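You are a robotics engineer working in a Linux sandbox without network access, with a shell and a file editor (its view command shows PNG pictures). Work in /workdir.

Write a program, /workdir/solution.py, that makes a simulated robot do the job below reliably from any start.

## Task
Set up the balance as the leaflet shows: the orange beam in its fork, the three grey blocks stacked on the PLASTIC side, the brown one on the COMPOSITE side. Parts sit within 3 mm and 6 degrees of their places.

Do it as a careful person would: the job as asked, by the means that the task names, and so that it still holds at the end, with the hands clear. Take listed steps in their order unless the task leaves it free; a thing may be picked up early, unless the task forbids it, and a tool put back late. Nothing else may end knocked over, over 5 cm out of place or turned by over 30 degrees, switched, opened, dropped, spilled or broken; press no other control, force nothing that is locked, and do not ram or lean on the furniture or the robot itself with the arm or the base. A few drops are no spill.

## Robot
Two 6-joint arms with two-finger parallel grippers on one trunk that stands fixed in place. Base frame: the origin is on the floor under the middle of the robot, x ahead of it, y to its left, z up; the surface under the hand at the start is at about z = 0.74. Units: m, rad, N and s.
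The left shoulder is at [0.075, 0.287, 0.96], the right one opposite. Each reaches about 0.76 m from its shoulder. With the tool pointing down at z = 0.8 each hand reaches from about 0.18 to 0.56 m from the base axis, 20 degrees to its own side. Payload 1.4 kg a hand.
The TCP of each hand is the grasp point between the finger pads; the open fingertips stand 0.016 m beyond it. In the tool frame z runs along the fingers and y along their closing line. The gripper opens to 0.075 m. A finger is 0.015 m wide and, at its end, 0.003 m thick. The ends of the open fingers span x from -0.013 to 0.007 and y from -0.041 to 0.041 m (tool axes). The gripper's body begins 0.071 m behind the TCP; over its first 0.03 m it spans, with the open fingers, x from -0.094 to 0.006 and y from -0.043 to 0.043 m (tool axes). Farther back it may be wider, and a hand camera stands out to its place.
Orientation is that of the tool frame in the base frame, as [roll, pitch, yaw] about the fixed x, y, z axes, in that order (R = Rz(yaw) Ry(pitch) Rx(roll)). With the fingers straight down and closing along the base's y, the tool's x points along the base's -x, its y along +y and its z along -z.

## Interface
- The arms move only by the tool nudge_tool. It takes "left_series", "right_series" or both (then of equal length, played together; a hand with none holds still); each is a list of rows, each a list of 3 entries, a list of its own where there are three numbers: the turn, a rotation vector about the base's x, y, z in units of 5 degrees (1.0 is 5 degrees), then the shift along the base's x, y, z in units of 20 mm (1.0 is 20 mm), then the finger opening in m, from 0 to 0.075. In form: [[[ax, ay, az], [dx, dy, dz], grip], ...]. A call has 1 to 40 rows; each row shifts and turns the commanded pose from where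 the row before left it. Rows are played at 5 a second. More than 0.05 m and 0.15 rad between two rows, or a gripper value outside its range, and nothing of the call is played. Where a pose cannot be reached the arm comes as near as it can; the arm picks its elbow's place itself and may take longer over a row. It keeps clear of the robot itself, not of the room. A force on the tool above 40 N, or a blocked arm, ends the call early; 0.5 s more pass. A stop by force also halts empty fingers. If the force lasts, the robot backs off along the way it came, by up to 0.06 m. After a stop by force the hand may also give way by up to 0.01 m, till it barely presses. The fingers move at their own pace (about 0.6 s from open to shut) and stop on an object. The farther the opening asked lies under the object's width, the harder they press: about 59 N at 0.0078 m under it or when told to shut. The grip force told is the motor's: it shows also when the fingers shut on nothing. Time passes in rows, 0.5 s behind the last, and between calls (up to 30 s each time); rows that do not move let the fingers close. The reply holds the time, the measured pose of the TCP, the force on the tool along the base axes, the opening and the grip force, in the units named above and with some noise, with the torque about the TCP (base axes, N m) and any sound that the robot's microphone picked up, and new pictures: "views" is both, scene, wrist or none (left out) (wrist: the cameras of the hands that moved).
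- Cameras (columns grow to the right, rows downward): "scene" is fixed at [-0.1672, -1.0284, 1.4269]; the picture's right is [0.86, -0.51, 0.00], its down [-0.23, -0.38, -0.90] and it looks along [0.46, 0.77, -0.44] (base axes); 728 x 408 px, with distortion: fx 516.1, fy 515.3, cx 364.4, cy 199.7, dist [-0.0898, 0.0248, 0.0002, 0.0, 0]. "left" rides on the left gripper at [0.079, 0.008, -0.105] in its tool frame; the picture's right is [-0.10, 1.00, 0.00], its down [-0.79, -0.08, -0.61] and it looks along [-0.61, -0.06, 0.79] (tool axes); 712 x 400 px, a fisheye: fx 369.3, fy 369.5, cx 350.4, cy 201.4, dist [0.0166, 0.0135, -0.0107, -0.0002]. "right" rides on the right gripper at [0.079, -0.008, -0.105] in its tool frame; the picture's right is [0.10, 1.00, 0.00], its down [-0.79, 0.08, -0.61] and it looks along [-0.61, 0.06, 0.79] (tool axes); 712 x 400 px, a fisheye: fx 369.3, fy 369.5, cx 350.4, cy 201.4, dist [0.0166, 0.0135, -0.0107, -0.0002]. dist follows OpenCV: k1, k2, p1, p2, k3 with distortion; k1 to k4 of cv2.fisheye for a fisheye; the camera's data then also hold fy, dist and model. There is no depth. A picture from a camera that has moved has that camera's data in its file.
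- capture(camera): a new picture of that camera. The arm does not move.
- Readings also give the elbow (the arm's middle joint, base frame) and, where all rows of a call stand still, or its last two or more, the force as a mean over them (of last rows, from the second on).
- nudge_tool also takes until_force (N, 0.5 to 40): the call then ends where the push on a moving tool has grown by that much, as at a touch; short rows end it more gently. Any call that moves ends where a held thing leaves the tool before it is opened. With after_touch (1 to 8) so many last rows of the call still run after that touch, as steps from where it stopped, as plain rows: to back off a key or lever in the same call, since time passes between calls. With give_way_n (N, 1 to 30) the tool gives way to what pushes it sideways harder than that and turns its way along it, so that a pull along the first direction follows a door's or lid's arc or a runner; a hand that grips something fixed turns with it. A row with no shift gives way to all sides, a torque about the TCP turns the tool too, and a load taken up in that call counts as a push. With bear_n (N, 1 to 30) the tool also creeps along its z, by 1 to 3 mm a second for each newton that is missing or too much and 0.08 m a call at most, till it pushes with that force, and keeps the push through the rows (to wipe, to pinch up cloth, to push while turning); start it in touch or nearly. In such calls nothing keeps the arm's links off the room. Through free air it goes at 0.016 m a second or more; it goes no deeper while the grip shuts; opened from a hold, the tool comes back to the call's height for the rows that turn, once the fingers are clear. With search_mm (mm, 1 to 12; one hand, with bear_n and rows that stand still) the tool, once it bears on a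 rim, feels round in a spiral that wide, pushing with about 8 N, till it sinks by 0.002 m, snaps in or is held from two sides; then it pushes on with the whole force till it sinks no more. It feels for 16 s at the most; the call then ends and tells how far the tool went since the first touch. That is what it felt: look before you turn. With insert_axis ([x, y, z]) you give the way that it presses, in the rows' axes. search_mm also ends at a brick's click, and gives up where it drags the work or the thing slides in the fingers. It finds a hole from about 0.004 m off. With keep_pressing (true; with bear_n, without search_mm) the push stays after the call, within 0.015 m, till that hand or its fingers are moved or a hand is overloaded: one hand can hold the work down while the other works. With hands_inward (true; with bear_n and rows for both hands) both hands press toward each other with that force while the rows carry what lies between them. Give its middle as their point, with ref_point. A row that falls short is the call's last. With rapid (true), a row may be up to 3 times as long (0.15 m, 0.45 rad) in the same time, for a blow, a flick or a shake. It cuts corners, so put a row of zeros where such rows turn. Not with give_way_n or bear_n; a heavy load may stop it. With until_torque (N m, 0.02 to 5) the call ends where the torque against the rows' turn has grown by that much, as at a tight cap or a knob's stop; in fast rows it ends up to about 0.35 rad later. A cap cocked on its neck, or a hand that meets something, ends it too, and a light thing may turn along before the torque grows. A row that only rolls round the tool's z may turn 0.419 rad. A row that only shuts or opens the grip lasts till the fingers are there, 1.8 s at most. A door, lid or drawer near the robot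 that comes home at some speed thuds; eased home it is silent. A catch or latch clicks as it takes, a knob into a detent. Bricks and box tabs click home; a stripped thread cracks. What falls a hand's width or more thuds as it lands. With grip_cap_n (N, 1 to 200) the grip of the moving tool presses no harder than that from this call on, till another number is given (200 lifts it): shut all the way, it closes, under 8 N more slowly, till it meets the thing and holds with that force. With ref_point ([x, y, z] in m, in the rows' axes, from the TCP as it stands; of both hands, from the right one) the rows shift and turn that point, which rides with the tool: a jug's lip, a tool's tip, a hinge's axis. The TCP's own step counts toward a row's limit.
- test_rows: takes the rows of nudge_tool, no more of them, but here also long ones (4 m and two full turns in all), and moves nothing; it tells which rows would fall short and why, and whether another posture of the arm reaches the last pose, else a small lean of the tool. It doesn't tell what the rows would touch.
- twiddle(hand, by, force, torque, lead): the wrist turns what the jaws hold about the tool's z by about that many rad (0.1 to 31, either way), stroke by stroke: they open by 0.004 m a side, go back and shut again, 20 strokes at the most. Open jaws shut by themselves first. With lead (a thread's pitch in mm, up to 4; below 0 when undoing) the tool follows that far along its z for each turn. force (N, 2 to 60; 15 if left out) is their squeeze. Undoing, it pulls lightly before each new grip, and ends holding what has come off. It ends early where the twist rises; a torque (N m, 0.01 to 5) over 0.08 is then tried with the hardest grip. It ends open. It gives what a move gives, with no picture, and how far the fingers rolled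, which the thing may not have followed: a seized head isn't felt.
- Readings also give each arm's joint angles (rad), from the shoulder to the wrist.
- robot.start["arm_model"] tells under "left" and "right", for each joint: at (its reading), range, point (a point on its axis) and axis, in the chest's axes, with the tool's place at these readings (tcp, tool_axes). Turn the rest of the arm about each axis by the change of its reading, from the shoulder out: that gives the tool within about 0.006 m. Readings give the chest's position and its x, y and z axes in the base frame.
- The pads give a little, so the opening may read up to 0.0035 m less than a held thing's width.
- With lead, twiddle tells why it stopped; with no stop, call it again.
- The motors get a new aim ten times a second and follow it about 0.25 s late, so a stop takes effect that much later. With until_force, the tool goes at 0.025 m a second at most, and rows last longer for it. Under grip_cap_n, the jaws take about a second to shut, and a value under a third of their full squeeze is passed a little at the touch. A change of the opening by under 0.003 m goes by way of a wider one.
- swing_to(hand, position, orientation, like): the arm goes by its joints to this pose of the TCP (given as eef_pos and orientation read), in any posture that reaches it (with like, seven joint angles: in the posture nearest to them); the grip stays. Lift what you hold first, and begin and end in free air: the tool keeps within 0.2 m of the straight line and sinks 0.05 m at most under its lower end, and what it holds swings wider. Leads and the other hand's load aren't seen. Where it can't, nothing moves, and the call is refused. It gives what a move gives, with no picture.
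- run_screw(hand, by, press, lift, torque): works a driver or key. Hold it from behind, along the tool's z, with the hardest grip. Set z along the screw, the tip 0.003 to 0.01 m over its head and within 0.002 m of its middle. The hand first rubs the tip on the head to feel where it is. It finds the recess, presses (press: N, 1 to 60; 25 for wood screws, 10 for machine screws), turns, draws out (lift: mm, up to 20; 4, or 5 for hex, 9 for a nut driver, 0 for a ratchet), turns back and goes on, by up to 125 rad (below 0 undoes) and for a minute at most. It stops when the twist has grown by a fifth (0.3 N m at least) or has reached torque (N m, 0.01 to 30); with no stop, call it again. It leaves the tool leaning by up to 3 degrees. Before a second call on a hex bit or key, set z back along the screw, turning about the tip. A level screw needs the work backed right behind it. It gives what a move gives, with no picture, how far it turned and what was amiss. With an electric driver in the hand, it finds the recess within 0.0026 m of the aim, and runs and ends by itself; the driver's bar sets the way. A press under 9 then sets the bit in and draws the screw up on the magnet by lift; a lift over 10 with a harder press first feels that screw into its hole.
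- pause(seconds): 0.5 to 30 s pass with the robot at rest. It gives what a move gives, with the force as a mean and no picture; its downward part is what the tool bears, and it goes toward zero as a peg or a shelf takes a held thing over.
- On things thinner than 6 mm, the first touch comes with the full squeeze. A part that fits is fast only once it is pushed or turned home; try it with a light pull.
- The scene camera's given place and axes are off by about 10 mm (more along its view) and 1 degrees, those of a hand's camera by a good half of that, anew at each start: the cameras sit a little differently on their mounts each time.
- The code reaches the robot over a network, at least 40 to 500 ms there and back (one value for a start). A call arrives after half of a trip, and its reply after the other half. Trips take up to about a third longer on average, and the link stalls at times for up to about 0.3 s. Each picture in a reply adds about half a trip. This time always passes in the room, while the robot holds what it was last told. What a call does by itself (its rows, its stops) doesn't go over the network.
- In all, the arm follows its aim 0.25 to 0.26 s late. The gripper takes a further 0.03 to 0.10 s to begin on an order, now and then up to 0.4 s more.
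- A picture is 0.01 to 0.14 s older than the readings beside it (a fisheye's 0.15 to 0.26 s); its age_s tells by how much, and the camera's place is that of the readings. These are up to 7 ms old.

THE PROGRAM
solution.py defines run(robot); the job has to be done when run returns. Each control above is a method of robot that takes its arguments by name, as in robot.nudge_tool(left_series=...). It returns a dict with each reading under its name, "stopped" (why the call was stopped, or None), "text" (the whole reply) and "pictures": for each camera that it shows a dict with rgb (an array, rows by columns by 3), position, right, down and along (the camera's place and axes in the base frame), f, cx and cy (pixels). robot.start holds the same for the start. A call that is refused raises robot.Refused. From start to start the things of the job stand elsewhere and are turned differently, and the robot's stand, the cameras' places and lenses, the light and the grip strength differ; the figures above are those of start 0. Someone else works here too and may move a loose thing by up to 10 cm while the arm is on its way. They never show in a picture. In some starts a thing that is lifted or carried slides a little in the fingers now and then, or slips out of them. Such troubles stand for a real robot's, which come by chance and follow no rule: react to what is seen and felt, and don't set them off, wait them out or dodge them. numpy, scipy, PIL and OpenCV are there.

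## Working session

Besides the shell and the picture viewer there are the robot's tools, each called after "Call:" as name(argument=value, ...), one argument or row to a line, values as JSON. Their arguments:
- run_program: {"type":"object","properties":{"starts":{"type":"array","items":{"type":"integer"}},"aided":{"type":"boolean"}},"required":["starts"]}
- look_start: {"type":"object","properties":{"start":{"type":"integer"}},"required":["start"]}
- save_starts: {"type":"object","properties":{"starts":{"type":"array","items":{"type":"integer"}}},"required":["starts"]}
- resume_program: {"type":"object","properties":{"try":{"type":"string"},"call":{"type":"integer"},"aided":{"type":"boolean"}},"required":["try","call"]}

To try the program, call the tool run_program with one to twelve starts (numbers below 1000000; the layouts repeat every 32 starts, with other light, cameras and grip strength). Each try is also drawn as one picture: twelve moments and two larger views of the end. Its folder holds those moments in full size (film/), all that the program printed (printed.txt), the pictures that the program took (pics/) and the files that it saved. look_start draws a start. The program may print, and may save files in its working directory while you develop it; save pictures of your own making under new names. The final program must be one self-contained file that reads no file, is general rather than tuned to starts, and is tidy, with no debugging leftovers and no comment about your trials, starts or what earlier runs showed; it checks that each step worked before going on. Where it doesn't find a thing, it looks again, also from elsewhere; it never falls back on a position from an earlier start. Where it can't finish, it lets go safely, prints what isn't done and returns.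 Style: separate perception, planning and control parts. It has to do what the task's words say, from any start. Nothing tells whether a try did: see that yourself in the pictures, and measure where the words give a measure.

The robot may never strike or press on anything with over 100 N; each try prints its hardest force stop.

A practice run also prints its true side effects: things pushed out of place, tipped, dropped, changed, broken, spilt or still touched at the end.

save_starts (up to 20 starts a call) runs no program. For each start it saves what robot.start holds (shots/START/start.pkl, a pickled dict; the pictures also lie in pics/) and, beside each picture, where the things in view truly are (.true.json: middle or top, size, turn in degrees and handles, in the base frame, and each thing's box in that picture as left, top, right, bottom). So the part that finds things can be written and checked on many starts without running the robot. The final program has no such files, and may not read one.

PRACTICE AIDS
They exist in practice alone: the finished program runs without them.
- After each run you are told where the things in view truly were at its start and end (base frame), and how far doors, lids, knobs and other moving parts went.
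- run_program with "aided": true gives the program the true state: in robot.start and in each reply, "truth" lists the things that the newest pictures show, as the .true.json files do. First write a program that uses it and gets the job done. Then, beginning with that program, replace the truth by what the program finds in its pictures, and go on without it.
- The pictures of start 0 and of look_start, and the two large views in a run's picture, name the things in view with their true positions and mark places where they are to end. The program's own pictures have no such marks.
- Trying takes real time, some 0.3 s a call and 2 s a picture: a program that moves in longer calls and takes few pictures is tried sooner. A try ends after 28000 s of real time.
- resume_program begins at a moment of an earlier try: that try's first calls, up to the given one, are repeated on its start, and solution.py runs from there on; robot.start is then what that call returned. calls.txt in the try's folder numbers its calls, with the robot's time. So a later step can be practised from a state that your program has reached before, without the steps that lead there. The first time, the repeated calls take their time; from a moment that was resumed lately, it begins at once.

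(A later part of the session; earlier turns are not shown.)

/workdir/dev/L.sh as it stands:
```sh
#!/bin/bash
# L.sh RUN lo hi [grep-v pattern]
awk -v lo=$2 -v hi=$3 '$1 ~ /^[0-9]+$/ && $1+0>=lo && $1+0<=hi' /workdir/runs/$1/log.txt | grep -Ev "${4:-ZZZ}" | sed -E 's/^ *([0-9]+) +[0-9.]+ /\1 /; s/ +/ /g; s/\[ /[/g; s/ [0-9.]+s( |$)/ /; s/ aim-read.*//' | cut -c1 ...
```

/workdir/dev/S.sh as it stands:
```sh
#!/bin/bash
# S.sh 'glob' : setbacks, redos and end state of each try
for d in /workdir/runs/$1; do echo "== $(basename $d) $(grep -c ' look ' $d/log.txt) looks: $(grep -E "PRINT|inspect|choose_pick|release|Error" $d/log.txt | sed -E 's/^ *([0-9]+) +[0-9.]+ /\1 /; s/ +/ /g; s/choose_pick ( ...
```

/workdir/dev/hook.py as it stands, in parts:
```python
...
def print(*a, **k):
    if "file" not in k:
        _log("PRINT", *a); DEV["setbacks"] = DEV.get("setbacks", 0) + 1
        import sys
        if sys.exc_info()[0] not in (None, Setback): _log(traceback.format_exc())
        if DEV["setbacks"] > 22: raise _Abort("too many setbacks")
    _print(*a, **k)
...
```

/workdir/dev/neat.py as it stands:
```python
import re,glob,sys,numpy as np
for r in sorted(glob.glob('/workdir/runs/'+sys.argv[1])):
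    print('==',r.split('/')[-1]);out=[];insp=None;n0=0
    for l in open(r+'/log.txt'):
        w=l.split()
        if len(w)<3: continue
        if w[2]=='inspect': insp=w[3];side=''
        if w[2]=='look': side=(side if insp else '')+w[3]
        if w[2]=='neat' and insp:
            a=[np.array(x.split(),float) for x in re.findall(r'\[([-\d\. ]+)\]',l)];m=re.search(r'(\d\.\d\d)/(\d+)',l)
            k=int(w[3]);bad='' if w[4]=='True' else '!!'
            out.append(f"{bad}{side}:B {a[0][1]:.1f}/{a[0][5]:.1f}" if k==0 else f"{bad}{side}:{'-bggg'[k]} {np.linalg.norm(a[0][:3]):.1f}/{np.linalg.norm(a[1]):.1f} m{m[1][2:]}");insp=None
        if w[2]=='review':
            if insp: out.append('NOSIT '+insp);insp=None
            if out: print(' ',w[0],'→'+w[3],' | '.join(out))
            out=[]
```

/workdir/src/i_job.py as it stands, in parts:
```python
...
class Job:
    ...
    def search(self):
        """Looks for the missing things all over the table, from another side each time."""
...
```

Call:
run_program(
  starts=[194,188,204,209,213,221,207,208,210,223,1047,1032],
  aided=true,
)

```text
start 194: the program ran to its end; ended at 461 s after 238 calls; force stops 0; side effects: none; picture: runs/039_start194/film.png
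truly, at the start (base frame, m): orange beam middle [0.641, 0.389, 0.781], turned 127.0 degrees; plastic block middle [0.439, -0.108, 0.75], turned 102.0 degrees; plastic block middle [0.495, -0.351, 0.75], turned 34.0 degrees; plastic block middle [0.44, 0.038, 0.75], turned -117.0 degrees; composite block middle [0.45, -0.211, 0.75], turned -88.0 degrees; balance stand middle [0.577, -0.01, 0.796], turned -90.0 degrees
truly, at the end (base frame, m): orange beam middle [0.577, -0.01, 0.807], turned 90.0 degrees; plastic block middle [0.576, 0.115, 0.8], turned 90.0 degrees; plastic block middle [0.576, 0.115, 0.82], turned 90.0 degrees; plastic block middle [0.576, 0.116, 0.78], turned -90.0 degrees; composite block middle [0.576, -0.135, 0.78], turned -90.0 degrees; balance leaflet middle [0.696, -0.395, 0.873], turned -90.0 degrees
truly, parts that move: vice jaw slides from 0 (shut) to 80 (open) mm: -0 at the start, -0 to -0 on the way, -0 at the end; vice screw bar turns from 0 (shut) to 200 (open) degrees: -0 at the start, -0 to -0 on the way, -0 at the end
Setback: the beam is no longer where it was.
calls 238 time 460.7 placed 5

start 188: the program ran to its end; ended at 664 s after 365 calls; force stops 0; side effects: none; picture: runs/039_start188/film.png
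truly, at the start (base frame, m): orange beam middle [0.493, 0.301, 0.781], turned 15.0 degrees; plastic block middle [0.404, -0.154, 0.75], turned -113.0 degrees; plastic block middle [0.461, -0.521, 0.75], turned -130.0 degrees; plastic block middle [0.384, 0.046, 0.75], turned 4.0 degrees; composite block middle [0.466, -0.41, 0.75], turned -7.0 degrees; vice jaw middle [0.132, -0.78, 0.95], slid to -0.0 (shut 0.0, open 0.08)
truly, at the end (base frame, m): orange beam middle [0.527, -0.01, 0.807], turned -90.0 degrees; plastic block middle [0.527, 0.114, 0.8], turned -91.0 degrees; plastic block middle [0.529, 0.115, 0.82], turned -90.0 degrees; plastic block middle [0.528, 0.116, 0.78], turned 90.0 degrees; composite block middle [0.526, -0.135, 0.78], turned 89.0 degrees; balance leaflet middle [0.646, -0.395, 0.873], turned -90.0 degrees; vice jaw middle [0.132, -0.78, 0.95], slid to -0.0 (shut 0.0, open 0.08)
truly, parts that move: vice jaw slides from 0 (shut) to 80 (open) mm: -0 at the start, -0 to -0 on the way, -0 at the end
Setback: the left arm was stopped (stopped in row 9 (left hand): the held thing left the tool; the commanded pose is now the measured one).
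Setback: the left arm was stopped (stopped in row 7 (left hand): the held thing left the tool; the commanded pose is now the measured one).
Setback: the left arm was stopped (stopped in row 12 (left hand): the held thing left the tool; the commanded pose is now the measured one).
Setback: the grey would not go to its place.
calls 365 time 664.4 placed 5

start 204: the program ran to its end; ended at 598 s after 280 calls; force stops 0; side effects: none; picture: runs/039_start204/film.png
truly, at the start (base frame, m): orange beam middle [0.587, 0.474, 0.781], turned -124.0 degrees; plastic block middle [0.417, -0.063, 0.75], turned 61.0 degrees; plastic block middle [0.46, -0.289, 0.75], turned -163.0 degrees; plastic block middle [0.476, 0.171, 0.75], turned 10.0 degrees; composite block middle [0.536, -0.144, 0.75], turned 151.0 degrees; balance stand middle [0.577, 0.14, 0.796], turned -90.0 degrees; balance leaflet middle [0.696, -0.245, 0.873], turned -90.0 degrees
truly, at the end (base frame, m): orange beam middle [0.577, 0.14, 0.807], turned -90.0 degrees; plastic block middle [0.578, 0.265, 0.8], turned 90.0 degrees; plastic block middle [0.578, 0.265, 0.82], turned -90.0 degrees; plastic block middle [0.578, 0.265, 0.78], turned 90.0 degrees; composite block middle [0.576, 0.016, 0.78], turned 89.0 degrees; vice jaw middle [0.183, -0.63, 0.95], slid to -0.0 (shut 0.0, open 0.08); vice screw bar middle [0.108, -0.63, 0.926], turned to -0.0 degrees (shut 0.0, open 200.0)
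truly, parts that move: vice jaw slides from 0 (shut) to 80 (open) mm: -0 at the start, -0 to -0 on the way, -0 at the end; vice screw bar turns from 0 (shut) to 200 (open) degrees: -0 at the start, -0 to -0 on the way, -0 at the end
Setback: the beam is no longer where it was.
Setback: the left arm was stopped (stopped in row 10 (left hand): the held thing left the tool; the commanded pose is now the measured one).
Setback: the left arm was stopped (stopped in row 8 (left hand): the held thing left the tool; the commanded pose is now the measured one).
Setback: the left arm was stopped (stopped in row 8 (left hand): the held thing left the tool; the commanded pose is now the measured one).
calls 280 time 597.8 placed 5

start 209: the program ran to its end; ended at 1038 s after 554 calls; force stops 0; side effects: none; picture: runs/039_start209/film.png
truly, at the start (base frame, m): orange beam middle [0.669, 0.408, 0.781], turned 139.0 degrees; plastic block middle [0.581, -0.42, 0.75], turned 37.0 degrees; plastic block middle [0.467, -0.429, 0.75], turned -141.0 degrees; plastic block middle [0.482, 0.068, 0.75], turned 31.0 degrees; composite block middle [0.552, -0.271, 0.75], turned 71.0 degrees; vice jaw middle [0.232, -0.68, 0.95], slid to -0.0 (shut 0.0, open 0.08); vice screw bar middle [0.158, -0.68, 0.926], turned to -0.0 degrees (shut 0.0, open 200.0)
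truly, at the end (base frame, m): orange beam middle [0.627, 0.09, 0.807], turned 90.0 degrees; plastic block middle [0.626, 0.215, 0.8], turned 90.0 degrees; plastic block middle [0.627, 0.215, 0.82], turned 90.0 degrees; plastic block middle [0.627, 0.215, 0.78], turned 90.0 degrees; composite block middle [0.626, -0.034, 0.78], turned 90.0 degrees; vice jaw middle [0.232, -0.68, 0.95], slid to -0.0 (shut 0.0, open 0.08); vice screw bar middle [0.158, -0.68, 0.926], turned to -0.0 degrees (shut 0.0, open 200.0)
truly, parts that move: vice jaw slides from 0 (shut) to 80 (open) mm: -0 at the start, -0 to -0 on the way, -0 at the end; vice screw bar turns from 0 (shut) to 200 (open) degrees: -0 at the start, -0 to -0 on the way, -0 at the end
Setback: the left arm was stopped (stopped in row 9 (left hand): the held thing left the tool; the commanded pose is now the measured one).
Setback: the right arm was stopped (stopped in row 8 (right hand): the held thing left the tool; the commanded pose is now the measured one).
Setback: the grey is no longer where it was.
calls 554 time 1038.1 placed 5

start 213: the program ran to its end; ended at 546 s after 259 calls; force stops 0; side effects: none; picture: runs/039_start213/film.png
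truly, at the start (base frame, m): orange beam middle [0.609, 0.302, 0.781], turned 10.0 degrees; plastic block middle [0.436, -0.038, 0.75], turned -123.0 degrees; plastic block middle [0.451, -0.371, 0.75], turned 104.0 degrees; plastic block middle [0.437, 0.088, 0.75], turned 14.0 degrees; composite block middle [0.455, -0.197, 0.75], turned -115.0 degrees; balance stand middle [0.577, 0.04, 0.796], turned -90.0 degrees; balance leaflet middle [0.644, -0.349, 0.873], turned -89.0 degrees
truly, at the end (base frame, m): orange beam middle [0.577, 0.04, 0.807], turned -90.0 degrees; plastic block middle [0.577, 0.165, 0.801], turned -90.0 degrees; plastic block middle [0.577, 0.165, 0.821], turned -90.0 degrees; plastic block middle [0.577, 0.165, 0.781], turned 90.0 degrees; composite block middle [0.576, -0.086, 0.779], turned -90.0 degrees; vice jaw middle [0.182, -0.73, 0.95], slid to -0.0 (shut 0.0, open 0.08); balance leaflet middle [0.644, -0.349, 0.873], turned -89.0 degrees
truly, parts that move: vice jaw slides from 0 (shut) to 80 (open) mm: -0 at the start, -0 to -0 on the way, -0 at the end; vice screw bar turns from 0 (shut) to 200 (open) degrees: -0 at the start, -0 to -0 on the way, -0 at the end
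Setback: the right arm was stopped (stopped in row 8 (right hand): the held thing left the tool; the commanded pose is now the measured one).
calls 259 time 546.0 placed 5

start 221: the program ran to its end; ended at 518 s after 219 calls; force stops 0; side effects: none; picture: runs/039_start221/film.png
truly, at the start (base frame, m): orange beam middle [0.492, 0.458, 0.781], turned -15.0 degrees; plastic block middle [0.362, 0.005, 0.75], turned 2.0 degrees; plastic block middle [0.381, -0.313, 0.75], turned -125.0 degrees; plastic block middle [0.33, 0.176, 0.75], turned -38.0 degrees; composite block middle [0.41, -0.148, 0.75], turned -96.0 degrees; balance stand middle [0.477, 0.14, 0.796], turned -90.0 degrees; balance leaflet middle [0.596, -0.245, 0.873], turned -90.0 degrees
truly, at the end (base frame, m): orange beam middle [0.477, 0.14, 0.807], turned -90.0 degrees; plastic block middle [0.477, 0.265, 0.8], turned 90.0 degrees; plastic block middle [0.477, 0.265, 0.82], turned -90.0 degrees; plastic block middle [0.477, 0.265, 0.78], turned -90.0 degrees; composite block middle [0.476, 0.015, 0.78], turned -90.0 degrees; vice jaw middle [0.082, -0.63, 0.95], slid to -0.0 (shut 0.0, open 0.08); balance leaflet middle [0.596, -0.245, 0.873], turned -90.0 degrees; balance stand middle [0.477, 0.14, 0.796], turned -90.0 degrees
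truly, parts that move: vice jaw slides from 0 (shut) to 80 (open) mm: -0 at the start, -0 to -0 on the way, -0 at the end; vice screw bar turns from 0 (shut) to 200 (open) degrees: -0 at the start, -0 to -0 on the way, -0 at the end
calls 219 time 517.9 placed 5

start 207: the program ran to its end; ended at 505 s after 236 calls; force stops 0; side effects: none; picture: runs/039_start207/film.png
truly, at the start (base frame, m): orange beam middle [0.551, 0.414, 0.781], turned -13.0 degrees; plastic block middle [0.399, 0.014, 0.75], turned 172.0 degrees; plastic block middle [0.444, -0.281, 0.75], turned -49.0 degrees; plastic block middle [0.392, 0.22, 0.75], turned 137.0 degrees; composite block middle [0.368, -0.174, 0.75], turned 93.0 degrees; balance stand middle [0.527, 0.09, 0.796], turned -90.0 degrees; balance leaflet middle [0.646, -0.295, 0.873], turned -90.0 degrees
truly, at the end (base frame, m): orange beam middle [0.527, 0.09, 0.807], turned -90.0 degrees; plastic block middle [0.526, 0.215, 0.8], turned -90.0 degrees; plastic block middle [0.528, 0.215, 0.82], turned -90.0 degrees; plastic block middle [0.526, 0.215, 0.78], turned 90.0 degrees; composite block middle [0.526, -0.035, 0.78], turned 89.0 degrees; vice jaw middle [0.132, -0.68, 0.95], slid to -0.0 (shut 0.0, open 0.08); balance leaflet middle [0.646, -0.295, 0.873], turned -90.0 degrees
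truly, parts that move: vice jaw slides from 0 (shut) to 80 (open) mm: -0 at the start, -0 to -0 on the way, -0 at the end; vice screw bar turns from 0 (shut) to 200 (open) degrees: -0 at the start, -0 to -0 on the way, -0 at the end
Setback: the left arm was stopped (stopped in row 9 (left hand): the held thing left the tool; the commanded pose is now the measured one).
Setback: the beam is no longer where it was.
calls 236 time 504.8 placed 5

start 208: the program ran to its end; ended at 411 s after 204 calls; force stops 0; side effects: none; picture: runs/039_start208/film.png
truly, at the start (base frame, m): orange beam middle [0.6, 0.394, 0.781], turned 115.0 degrees; plastic block middle [0.4, -0.184, 0.75], turned -119.0 degrees; plastic block middle [0.379, -0.089, 0.75], turned 92.0 degrees; plastic block middle [0.395, 0.183, 0.75], turned -36.0 degrees; composite block middle [0.45, -0.396, 0.75], turned 101.0 degrees; balance stand middle [0.527, 0.04, 0.796], turned -90.0 degrees; balance leaflet middle [0.646, -0.345, 0.873], turned -90.0 degrees
truly, at the end (base frame, m): orange beam middle [0.526, 0.04, 0.807], turned 90.0 degrees; plastic block middle [0.527, 0.165, 0.8], turned -90.0 degrees; plastic block middle [0.527, 0.164, 0.82], turned 89.0 degrees; plastic block middle [0.527, 0.165, 0.78], turned -90.0 degrees; composite block middle [0.526, -0.085, 0.78], turned 89.0 degrees; vice jaw middle [0.132, -0.73, 0.95], slid to -0.0 (shut 0.0, open 0.08); balance leaflet middle [0.646, -0.345, 0.873], turned -90.0 degrees
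truly, parts that move: vice jaw slides from 0 (shut) to 80 (open) mm: -0 at the start, -0 to -0 on the way, -0 at the end
calls 204 time 411.4 placed 5

start 210: the program ran to its end; ended at 648 s after 318 calls; force stops 0; side effects: none; picture: runs/039_start210/film.png
truly, at the start (base frame, m): orange beam middle [0.62, 0.44, 0.781], turned -132.0 degrees; plastic block middle [0.486, -0.039, 0.75], turned -65.0 degrees; plastic block middle [0.485, -0.351, 0.75], turned -179.0 degrees; plastic block middle [0.496, 0.1, 0.75], turned -114.0 degrees; composite block middle [0.514, -0.218, 0.75], turned -109.0 degrees; balance stand middle [0.627, 0.09, 0.796], turned -90.0 degrees
truly, at the end (base frame, m): orange beam middle [0.627, 0.09, 0.807], turned 90.0 degrees; plastic block middle [0.626, 0.214, 0.8], turned -90.0 degrees; plastic block middle [0.626, 0.214, 0.82], turned -90.0 degrees; plastic block middle [0.627, 0.214, 0.78], turned -90.0 degrees; composite block middle [0.626, -0.035, 0.78], turned -90.0 degrees; vice jaw middle [0.232, -0.68, 0.95], slid to -0.0 (shut 0.0, open 0.08); vice screw bar middle [0.158, -0.68, 0.926], turned to -0.0 degrees (shut 0.0, open 200.0)
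truly, parts that move: vice jaw slides from 0 (shut) to 80 (open) mm: -0 at the start, -0 to -0 on the way, -0 at the end; vice screw bar turns from 0 (shut) to 200 (open) degrees: -0 at the start, -0 to -0 on the way, -0 at the end
Setback: the grey is no longer where it was.
calls 318 time 647.6 placed 5

start 223: the program ran to its end; ended at 1470 s after 659 calls; force stops 0; side effects: none; picture: runs/039_start223/film.png
truly, at the start (base frame, m): orange beam middle [0.619, 0.286, 0.781], turned 121.0 degrees; plastic block middle [0.437, -0.243, 0.75], turned -18.0 degrees; plastic block middle [0.516, -0.556, 0.75], turned 1.0 degrees; plastic block middle [0.435, -0.103, 0.75], turned 179.0 degrees; composite block middle [0.454, -0.366, 0.75], turned 21.0 degrees; balance stand middle [0.577, -0.06, 0.796], turned -90.0 degrees
truly, at the end (base frame, m): orange beam middle [0.577, -0.06, 0.807], turned 90.0 degrees; plastic block middle [0.577, 0.065, 0.8], turned -90.0 degrees; plastic block middle [0.577, 0.065, 0.78], turned 90.0 degrees; plastic block middle [0.578, 0.064, 0.82], turned -90.0 degrees; composite block middle [0.577, -0.184, 0.78], turned 90.0 degrees; balance leaflet middle [0.687, -0.447, 0.873], turned -90.0 degrees
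calls 659 time 1469.4 placed 5

start 1047: the program ran to its end; ended at 1035 s after 451 calls; force stops 0; side effects: none; picture: runs/039_start1047/film.png
truly, at the start (base frame, m): orange beam middle [0.683, 0.532, 0.781], turned -68.0 degrees; plastic block middle [0.493, 0.032, 0.75], turned -119.0 degrees; plastic block middle [0.485, -0.341, 0.75], turned 29.0 degrees; plastic block middle [0.49, 0.209, 0.75], turned 144.0 degrees; composite block middle [0.554, -0.219, 0.75], turned 113.0 degrees
truly, at the end (base frame, m): orange beam middle [0.627, 0.14, 0.807], turned -90.0 degrees; plastic block middle [0.627, 0.265, 0.8], turned -90.0 degrees; plastic block middle [0.628, 0.265, 0.82], turned 90.0 degrees; plastic block middle [0.627, 0.265, 0.78], turned 90.0 degrees; composite block middle [0.626, 0.015, 0.78], turned 90.0 degrees; vice jaw middle [0.232, -0.63, 0.95], slid to -0.0 (shut 0.0, open 0.08); vice screw bar middle [0.158, -0.63, 0.926], turned to -0.0 degrees (shut 0.0, open 200.0)
truly, parts that move: vice jaw slides from 0 (shut) to 80 (open) mm: -0 at the start, -0 to -0 on the way, -0 at the end; vice screw bar turns from 0 (shut) to 200 (open) degrees: -0 at the start, -0 to -0 on the way, -0 at the end
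Setback: the brown would not go to its place.
Setback: the brown would not go to its place.
Setback: the brown would not go to its place.
Setback: there is no place for the brown.
Setback: there is no place for the brown.
Setback: there is no place for the brown.
Setback: the left arm was stopped (stopped in row 13 (left hand): the held thing left the tool; the commanded pose is now the measured one).
calls 451 time 1035.0 placed 5

start 1032: the program ran to its end; ended at 578 s after 276 calls; force stops 0; side effects: none; picture: runs/039_start1032/film.png
truly, at the start (base frame, m): orange beam middle [0.34, 0.248, 0.781], turned 88.0 degrees; plastic block middle [0.332, -0.147, 0.75], turned -33.0 degrees; plastic block middle [0.371, -0.388, 0.75], turned -16.0 degrees; plastic block middle [0.332, 0.024, 0.75], turned -40.0 degrees; composite block middle [0.369, -0.274, 0.75], turned -46.0 degrees; balance stand middle [0.477, 0.04, 0.796], turned -90.0 degrees; balance leaflet middle [0.596, -0.345, 0.873], turned -90.0 degrees
truly, at the end (base frame, m): orange beam middle [0.477, 0.04, 0.807], turned -90.0 degrees; plastic block middle [0.477, 0.165, 0.8], turned 90.0 degrees; plastic block middle [0.478, 0.164, 0.82], turned -90.0 degrees; plastic block middle [0.477, 0.165, 0.78], turned 90.0 degrees; composite block middle [0.476, -0.085, 0.78], turned -90.0 degrees; balance leaflet middle [0.596, -0.345, 0.873], turned -90.0 degrees; vice jaw middle [0.082, -0.73, 0.95], slid to -0.0 (shut 0.0, open 0.08); vice screw bar middle [0.008, -0.73, 0.926], turned to -0.0 degrees (shut 0.0, open 200.0)
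truly, parts that move: vice jaw slides from 0 (shut) to 80 (open) mm: -0 at the start, -0 to -0 on the way, -0 at the end; vice screw bar turns from 0 (shut) to 200 (open) degrees: -0 at the start, -0 to -0 on the way, -0 at the end
Setback: the beam is no longer where it was.
calls 276 time 577.6 placed 5
```

```bash
cd /workdir && python dev/neat.py '039*' | awk '/^==/{h=$0;next} /!!|NOSIT/{ if(h){print h;h=""} print}' | cut -c1-140; for s in 209 223 1047; do dev/S.sh "039_start$s" | sed -E 's/ [0-9]+\?..//g'; done; dev/L.sh 039_start1047 85 260 "move|route|neat|look|inspect" | cut -c1-130 | head -70
```

```text
== 039_start1032
  240 →4 l:B -0.6/0.4 | l:b 1.4/1.4 m00 | !!l:g 2.3/1.4 m76
== 039_start1047
  51 →0 !!l:B 1.0/-0.6
  208 →0 !!r:B 2.3/-0.2
  226 →0 !!l:B 2.1/-1.4
  249 →0 !!r:B 2.8/-0.8
== 039_start188
  315 →4 r:B -0.0/-0.5 | r:b 0.5/1.4 m98 | NOSIT grey
== 039_start209
  285 →1 l:B -1.2/-0.4 | !!l:b 1.1/3.1 m00
  308 →1 !!l:b 1.2/3.2 m99
  337 →1 !!l:b 0.9/3.1 m00
  359 →1 !!l:b 1.2/3.5 m00
  519 →4 l:B -0.8/0.0 | l:b 1.3/2.0 m99 | !!l:g 2.8/2.1 m81
== 039_start223
  87 →1 r:B 0.1/-0.3 | NOSIT brown
  167 →2 l:B -1.0/-0.2 | l:b 1.6/2.7 m00 | !!l:g 1.3/2.5 m00
  202 →1 l:B -1.3/-0.5 | !!l:b 1.6/3.8 m99
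  225 →1 !!l:b 0.8/2.7 m00
  394 →0 !!r:B -1.6/-0.1
  421 →0 !!l:B -1.7/-0.1
  443 →0 !!l:B -1.4/-0.1
  466 →0 !!l:B -1.4/-0.2
  489 →0 !!r:B -1.3/0.1
== 039_start209 203 looks:  18l3be 27 ! left SLIP 31l3be+ 65r0br 76 ! right SLIP 82r0br+ 118l0gr+ 159r0gr_ 184l0gr+ 223r0gr_ 247l0gr+ 285l0gr_ 308l0gr_ 327l0gr 332 ! grey is no longer where it was. 337l0gr_ 359r0br+ 392l0gr+ 437l0gr+ 471l0gr+ 519l0gr+
== 039_start223 242 looks:  18l3be+ 50r0br+ 87r0br+ 122l0gr+ 167l0gr+ 202l0gr_ 225r0br+ 266l0gr+ 304r1gr+ 348r1gr+ 394l0gr_ 421l0gr_ 443l0gr_ 466r0br_ 489l3be+ 517r0br+ 549l0gr+ 593l0gr+ 623l1gr+
== 039_start1047 169 looks:  18l8be+ 51l3be+ 76r1br 106 ! brown would not go to its place. 126 ! brown would not go to its place. 148 ! brown would not go to its place. 151 !re is no place for the brown. 154 !re is no place for the brown. 157 !re is no place for the brown. 175r1br+ 208l0br 220 ! left SLIP 226r0br_ 249l3be+ 274r1br+ 313l0gr+ 353l0gr+ 384r0gr_ 404l0gr+
85 shut 44.3 
87 deliver right the brown block on the COMPOSITE tray
91 align True [-2.9 1.9 1.6 -0. 0.5 -0.3] 
91 put_in_tray right brown beam 
93 align True [0.5 -0.3 1.3 -0.3 -0.8 -0.3] 
100 align True [-0.8 1.2 0.7 0.3 0.2 -0.5] 
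106 PRINT Setback: the brown would not go to its place.
106 recover
109 deliver right the brown block on the COMPOSITE tray
111 align True [-0.2 1. 0.1 0.3 0.2 -0.2] 
111 put_in_tray right brown beam 
113 align True [-0.3 0.5 1.6 0.2 -0.8 -0.1] 
122 align False [-2.5 1.2 -0.4 -0.1 -0. -1.1] 
126 PRINT Setback: the brown would not go to its place.
126 recover
129 deliver right the brown block on the COMPOSITE tray
131 align True [-0.5 0.7 2.2 0.6 0. -0.9] 
131 put_in_tray right brown beam 
133 align True [-0.2 1.2 0.7 -0.4 -0.8 -0.1] 
142 align False [-1.8 -1.3 -1.4 -0. 0.5 0.2] 
148 PRINT Setback: the brown would not go to its place.
148 recover
151 deliver right the brown block on the COMPOSITE tray
151 waiting_place None 
151 waiting_place None 
151 PRINT Setback: there is no place for the brown.
151 recover
154 deliver right the brown block on the COMPOSITE tray
154 waiting_place None 
154 waiting_place None 
154 PRINT Setback: there is no place for the brown.
154 recover
157 deliver right the brown block on the COMPOSITE tray
157 waiting_place None 
157 waiting_place None 
157 PRINT Setback: there is no place for the brown.
157 recover
158 put_down right
158 waiting_place None 
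160 let_go 70.1 
161 search
175 fetch the brown block on the COMPOSITE tray
175 choose_pick right brown at [633.2 22.2 777.1] grasp 1 turned 0 
180 align True [0.3 -0.4 2.6 -0.9 -0.1 -0.1] 
182 align True [-0.3 0.9 1.4 0.3 -1. -0.8] 
182 take right brown 
183 shut 44.1 
185 deliver right the brown block on the COMPOSITE tray
189 align True [-1.9 -0.9 1.8 -0.5 0.2 -0.6] 
189 put_in_tray right brown beam 
191 align True [-0.1 -0.1 -0. -0.7 -0.4 -0. ] 
200 align True [-1.2 0. -0.2 0.3 0.2 -0.7] 
202 release right brown beam 
203 let_go 70.0 
208 review 0 placed be[0. 2.3 0. 0.1 3.8 -0.2] br[-1.4 -0.6 0.2 0. -0.1 0.1] 
208 fetch the beam in its fork
208 waiting_place [563. -67.2 750. ] 0 
208 choose_pick left brown at [634. 20.9 772.1] grasp 0 turned 0 
214 align True [0.4 -0.3 -0.8 -0.6 0.2 0.2] 
216 align True [1.1 0.8 -0.5 -0.9 0.2 0.2] 
216 take left brown 
217 shut 44.2 
219 deliver left the beam in its fork
219 waiting_place [563. -67.2 750. ] -40 
220 REPLY stopped in row 13 (left hand): the held thing left the tool; the commanded pose is now the measured one ['stopped in row
220 PRINT Setback: the left arm was stopped (stopped in row 13 (left hand): the held thing left the tool; the commanded pose is no
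220 recover
226 review 0 placed be[-0.2 2.1 0.6 0.4 3.8 -1.4] 
226 fetch the beam in its fork
226 waiting_place [503.1 -46.9 750. ] -30 
```

```bash
cd /workdir && for s in 209 223; do grep -E "neat [0-4] False" runs/039_start$s/log.txt | awk '!s[$1]++' | sed -E 's/^ *([0-9]+) +[0-9.]+ /\1 /; s/ +/ /g; s/\[ /[/g'; done; cat > dev/bias.py <<'E'
import re,glob,sys,numpy as np,collections
D=collections.defaultdict(list)
for r in sorted(sum((glob.glob('/workdir/runs/'+g) for g in sys.argv[1:]),[])):
    insp=None;own=collections.defaultdict(list)
    for l in open(r+'/log.txt'):
        w=l.split()
        if len(w)<3: continue
        if w[2]=='inspect': insp=w[3]
        if w[2]=='look': side=w[3]
        if w[2]=='review': insp=None
        if w[2]=='neat' and insp:
            insp=None
            a=[np.array(x.split(),float) for x in re.findall(r'\[([-\d\. ]+)\]',l)];t=re.search(r'\(\[([\d\.]+),',l)
            if not t: continue
            x=float(t[1])*1e3;sx=477+50*round((x-477)/50);k=int(w[3]);est=a[0][1] if k==0 else a[1][1]
            D[k,side].append(est-(x-sx));own[min(k,2)].append(est-(x-sx))
    print(r.split('/')[-1],sx,*['%.1f'%np.mean(v) for k,v in sorted(own.items())])
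for k,v in sorted(D.items()): print(k,len(v),'%.2f %.2f'%(np.mean(v),np.std(v)))
E
python dev/bias.py '038*' '039*'
```

```text
285 neat 1 False 0.75 [-0.9 0.7 0. 0.1 -0.1 0.3] [-0.8 -3. 0.2] 1.00/110 ([0.625, -0.035, 0.78], 89.0)
305 neat 1 False 0.0 [-0.9 0.7 0.1 -0. -0. 0.3] [-1. -3.3 0.3] 0.00/0 ([0.625, -0.031, 0.772], 89.0)
308 neat 1 False 0.0 [-0.8 0.9 -0. 0.1 -0. 0.6] [-0.8 -3.1 0.3] 0.99/107 ([0.625, -0.031, 0.772], 89.0)
337 neat 1 False 0.75 [-0.7 0.6 -0. 0.1 -0.1 0.2] [-0.4 -3. 0.4] 1.00/107 ([0.625, -0.031, 0.772], 89.0)
356 neat 1 False 0.0 [-0.7 0.6 0. 0. 0. 0.2] [-0.7 -2.9 0.2] 0.00/0 ([0.625, -0.031, 0.772], 89.0)
359 neat 1 False 0.0 [-1. 0.7 0. 0.1 -0.1 0.3] [-0.6 -3.4 0.4] 1.00/108 ([0.625, -0.031, 0.772], 89.0)
519 neat 4 False 0.0 [2.8 -0.3 -0. 0. 0. 0.5] [-0.3 2.1 0.1] 0.81/142 ([0.629, 0.215, 0.82], 90.0)
167 neat 2 False 0.0 [-1.1 0.7 0. 0.1 -0.1 0.5] [-1.1 -2.2 0.5] 1.00/123 ([0.575, 0.069, 0.788], -90.0)
202 neat 1 False 0.75 [-1.5 0.5 0.1 -0. -0.1 1.1] [-0.8 -3.7 0.3] 0.99/103 ([0.574, -0.18, 0.772], 90.0)
222 neat 1 False 0.0 [-1.4 0.5 0. 0.1 0. 1.1] [-1. -3.5 0.2] 0.00/0 ([0.576, -0.181, 0.772], 90.0)
225 neat 1 False 0.0 [-0.8 -0.1 0.1 0. -0.1 1. ] [-0.2 -2.7 0.3] 1.00/102 ([0.576, -0.181, 0.772], 90.0)
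394 neat 0 False 0.75 [-0.5 -1.6 0.3 0.1 -0.3 -0.1] 1.00/289 ([0.576, -0.06, 0.807], 90.0)
418 neat 0 False 0.0 [-0.5 -1.5 0.1 -0.1 3.8 -0.1] 0.99/214 ([0.576, -0.058, 0.808], 90.0)
421 neat 0 False 0.0 [-0.3 -1.7 0.1 0.3 3.7 -0.1] 0.99/283 ([0.576, -0.058, 0.808], 90.0)
440 neat 0 False 0.0 [-0.7 -1.5 0.3 0.1 3.6 -0.1] 1.00/102 ([0.576, -0.058, 0.808], 90.0)
443 neat 0 False 0.0 [-0.2 -1.4 -0. 0.2 3.7 -0.1] 0.99/307 ([0.576, -0.058, 0.808], 90.0)
463 neat 0 False 0.0 [-0.2 -0.9 -0.1 -0.1 3.7 -0. ] 0.99/211 ([0.576, -0.058, 0.808], 90.0)
466 neat 0 False 0.0 [-0.4 -1.4 -0.2 0.3 3.7 -0.2] 0.98/326 ([0.576, -0.058, 0.808], 90.0)
486 neat 0 False 0.0 [-0. -1.6 0.1 -0.2 0.4 -0. ] 1.00/287 ([0.576, -0.059, 0.807], 90.0)
489 neat 0 False 0.0 [-0.6 -1.3 -0. 0.1 0.4 0.1] 0.99/343 ([0.576, -0.059, 0.807], 90.0)
038_start170 627 -0.6 -1.7 -0.2
038_start188 527 0.0 -0.8 -0.7
038_start194 577 -0.6 -0.8 0.1
038_start215 627 -0.7 -1.2 -0.5
038_start231 477 0.1 -0.2 -0.0
038_start232 477 -0.4 -0.7 0.2
038_start7 477 0.1 -0.6 -0.0
038_start8 477 -0.3 -0.6 -0.1
039_start1032 477 -0.3 -0.3 -0.4
039_start1047 627 -0.3 -1.3 -0.4
039_start188 527 0.1 -0.5 -0.3
039_start194 577 -0.2 -1.0 -0.4
039_start204 577 0.3 -0.8 -0.2
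039_start207 527 -0.4 -0.6 -0.6
039_start208 527 -0.0 -0.9 -0.1
039_start209 627 -0.7 -1.0 -0.4
039_start210 627 -0.7 -1.1 0.0
039_start213 577 -0.3 -1.0 0.4
039_start221 477 -0.1 -1.0 -0.3
039_start223 577 -0.3 -0.9 -0.4
(0, 'l') 101 -0.41 0.42
(0, 'r') 33 0.01 0.37
(1, 'l') 80 -0.90 0.49
(1, 'r') 30 -0.77 0.33
(2, 'l') 24 -0.48 0.30
(3, 'l') 22 0.10 0.43
(3, 'r') 2 -0.75 0.75
(4, 'l') 21 -0.23 0.49
(4, 'r') 1 -0.90 0.00
```

```bash
cd /workdir && dev/L.sh 039_start1047 91 148 "route|neat|inspect|recover|deliver" | sed -E 's/look r \[[^]]*\]//; s/ inhand.*//' | cut -c1-150 | head -44; dev/L.sh 039_start1047 146 151 "route|neat|inspect|recover|deliver|move" | grep -o "inhand.*"
```

```text
91  st:0.97/388 be:1.00/305 br:0.88/68 | beam [-0.1 0.4 -0. -0.1 -0.1 0. ] load [-2.9 1.9 26.6 -0. 0.5 -0.3]
91 align True [-2.9 1.9 1.6 -0. 0.5 -0.3] 
91 put_in_tray right brown beam 
92 move [0.5 -0.9 0.5 -0.2 -0.4 -0.3]
93  st:0.98/401 be:1.00/273 br:0.97/71 | beam [-0.2 0.4 -0. -0.1 -0.1 0. ] load [-0.7 1. 17.3 3.7 3.7 -0.3]
93 align True [0.5 -0.3 1.3 -0.3 -0.8 -0.3] 
94 move [0.9 0.1 1.6 0.2 -0.1 -0. ]
95 move [0.3 -0.5 0.6 -0. 0.1 -0.1]
96 move [-1. -1.1 -1.6 0. 0.4 -0.2]
97  st:0.98/454 be:0.94/242 br:0.88/51 | beam [0. 0.6 -0.1 -0.1 2.3 0.3] load [-1.7 -0.1 -0.3 5.3 4.8 -0.4]
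98 move [-0.6 -1.1 -1.2 -0.2 -0.1 0. ]
99 move [0.1 0.9 0.8 0.3 0. 0. ]
100  st:0.97/449 be:0.94/251 br:0.83/54 | beam [0.1 0.1 0.1 0. 1.4 0.9] load [0.1 2.9 1.2 6.9 4.7 -0.4]
100 align True [-0.8 1.2 0.7 0.3 0.2 -0.5] 
101 move [1.3 0.4 0.4 0.1 -0.1 0.2]
102  st:1.00/429 gr:1.00/39 be:0.94/228 br:0.89/44 | beam [-0. 0.5 -0.1 -0.1 3.7 1.3] load [-1.2 -0.3 0.1 -0.1 0.3 -1.1]
103 move [2.3 -0.4 2. -0. -0.4 -0. ]
104  st:0.99/426 gr:1.00/41 be:0.94/230 br:0.93/30 | beam [0. 0.4 -0.1 -0.1 3.7 1.2] load [-1.4 -0.3 0.5 -0.2 -0.2 -1.2]
105 move [0.3 -0.3 0.8 0. -0. 0. ]
106  st:1.00/433 gr:1.00/44 be:0.93/231 br:0.84/31 | beam [-0.2 0.5 -0.1 0.1 3.8 0.4] load [-2.6 0.3 0.7 0.1 0.1 -0.3]
106 PRINT Setback: the brown would not go to its place.
108 move [2.3 -0.7 1.2 0.1 0.2 -0.1]
109  st:0.97/395 be:1.00/361 br:0.87/53 | beam [-0.3 0.6 -0.1 -0.1 0.9 -0.1] load [-1.8 3.4 36.9 3.3 0.5 0. ]
110 move [-0.8 0.9 -1. 0.4 0.2 -0.1]
111  st:0.96/426 be:0.99/304 br:0.91/54 | beam [-0.2 0.3 0.1 0.1 0.9 -0.1] load [-0.2 1. 25.1 0.3 0.2 -0.2]
111 align True [-0.2 1. 0.1 0.3 0.2 -0.2] 
111 put_in_tray right brown beam 
112 move [-0.1 -0.1 0.2 -0. -0.2 -0. ]
113  st:0.97/447 be:1.00/276 br:0.92/71 | beam [-0.2 0.4 -0. -0.1 0.9 -0.2] load [-1.5 1.8 17.7 4.2 3.7 -0.1]
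113 align True [-0.3 0.5 1.6 0.2 -0.8 -0.1] 
114 move [-0.7 -0.1 0.1 -0. 0.1 -0. ]
115 move [-1. -1.2 -3.6 -0.7 0.5 -0.1]
116  st:0.98/450 be:0.96/245 br:0.90/50 | beam [-0.1 0.3 0. 0.2 2.8 0.1] load [-1.4 -0.8 -1.3 4.2 5.1 -0.2]
117 move [-0.5 -0.7 -2.9 -0.3 0. -0.1]
118 move [-0.5 -0.1 0.1 -0. 0.1 -0.1]
119  st:0.98/458 be:0.97/253 br:0.93/55 | beam [-0.3 0.6 -0.1 -0. 2.3 0.4] load [-1. 0.7 1.7 5.2 4.6 -0.7]
120 move [0.6 1.4 2.1 0.3 -0.1 -0.1]
121 move [-0.5 0.4 -0.8 0.1 0.1 0.2]
122  st:0.98/458 be:0.94/249 br:0.89/56 | beam [0.1 0.7 -0. -0. 2.2 1.5] load [-1.7 2.3 1.7 5.7 4.5 -1. ]
122 align False [-2.5 1.2 -0.4 -0.1 -0. -1.1] 
123 move [1.8 0.4 0.9 0.5 -0.2 0.4]
124  st:0.99/429 gr:1.00/41 be:0.91/232 br:0.84/32 | beam [0.1 0.5 0.2 0.9 3.9 0.9] load [-1.5 -0.3 0.1 0.4 1.3 -0.5]
125 move [1.5 -0.4 1.9 -0.1 -0.1 0.2]
126  st:0.99/430 gr:1.00/41 be:0.94/231 br:0.88/32 | beam [-0.1 0.6 -0.1 -0. 3.8 1.3] load [-2.6 -0.3 1.2 -0. 0. -1.1]
inhand [1.6 -0.2 -1. -1.6 -8.4 1.1]
inhand [1.6 -0.2 -0.9 -1.7 -8.6 1.2]
inhand [1.7 -0.3 -1. -1.7 -8.5 1.2]
```

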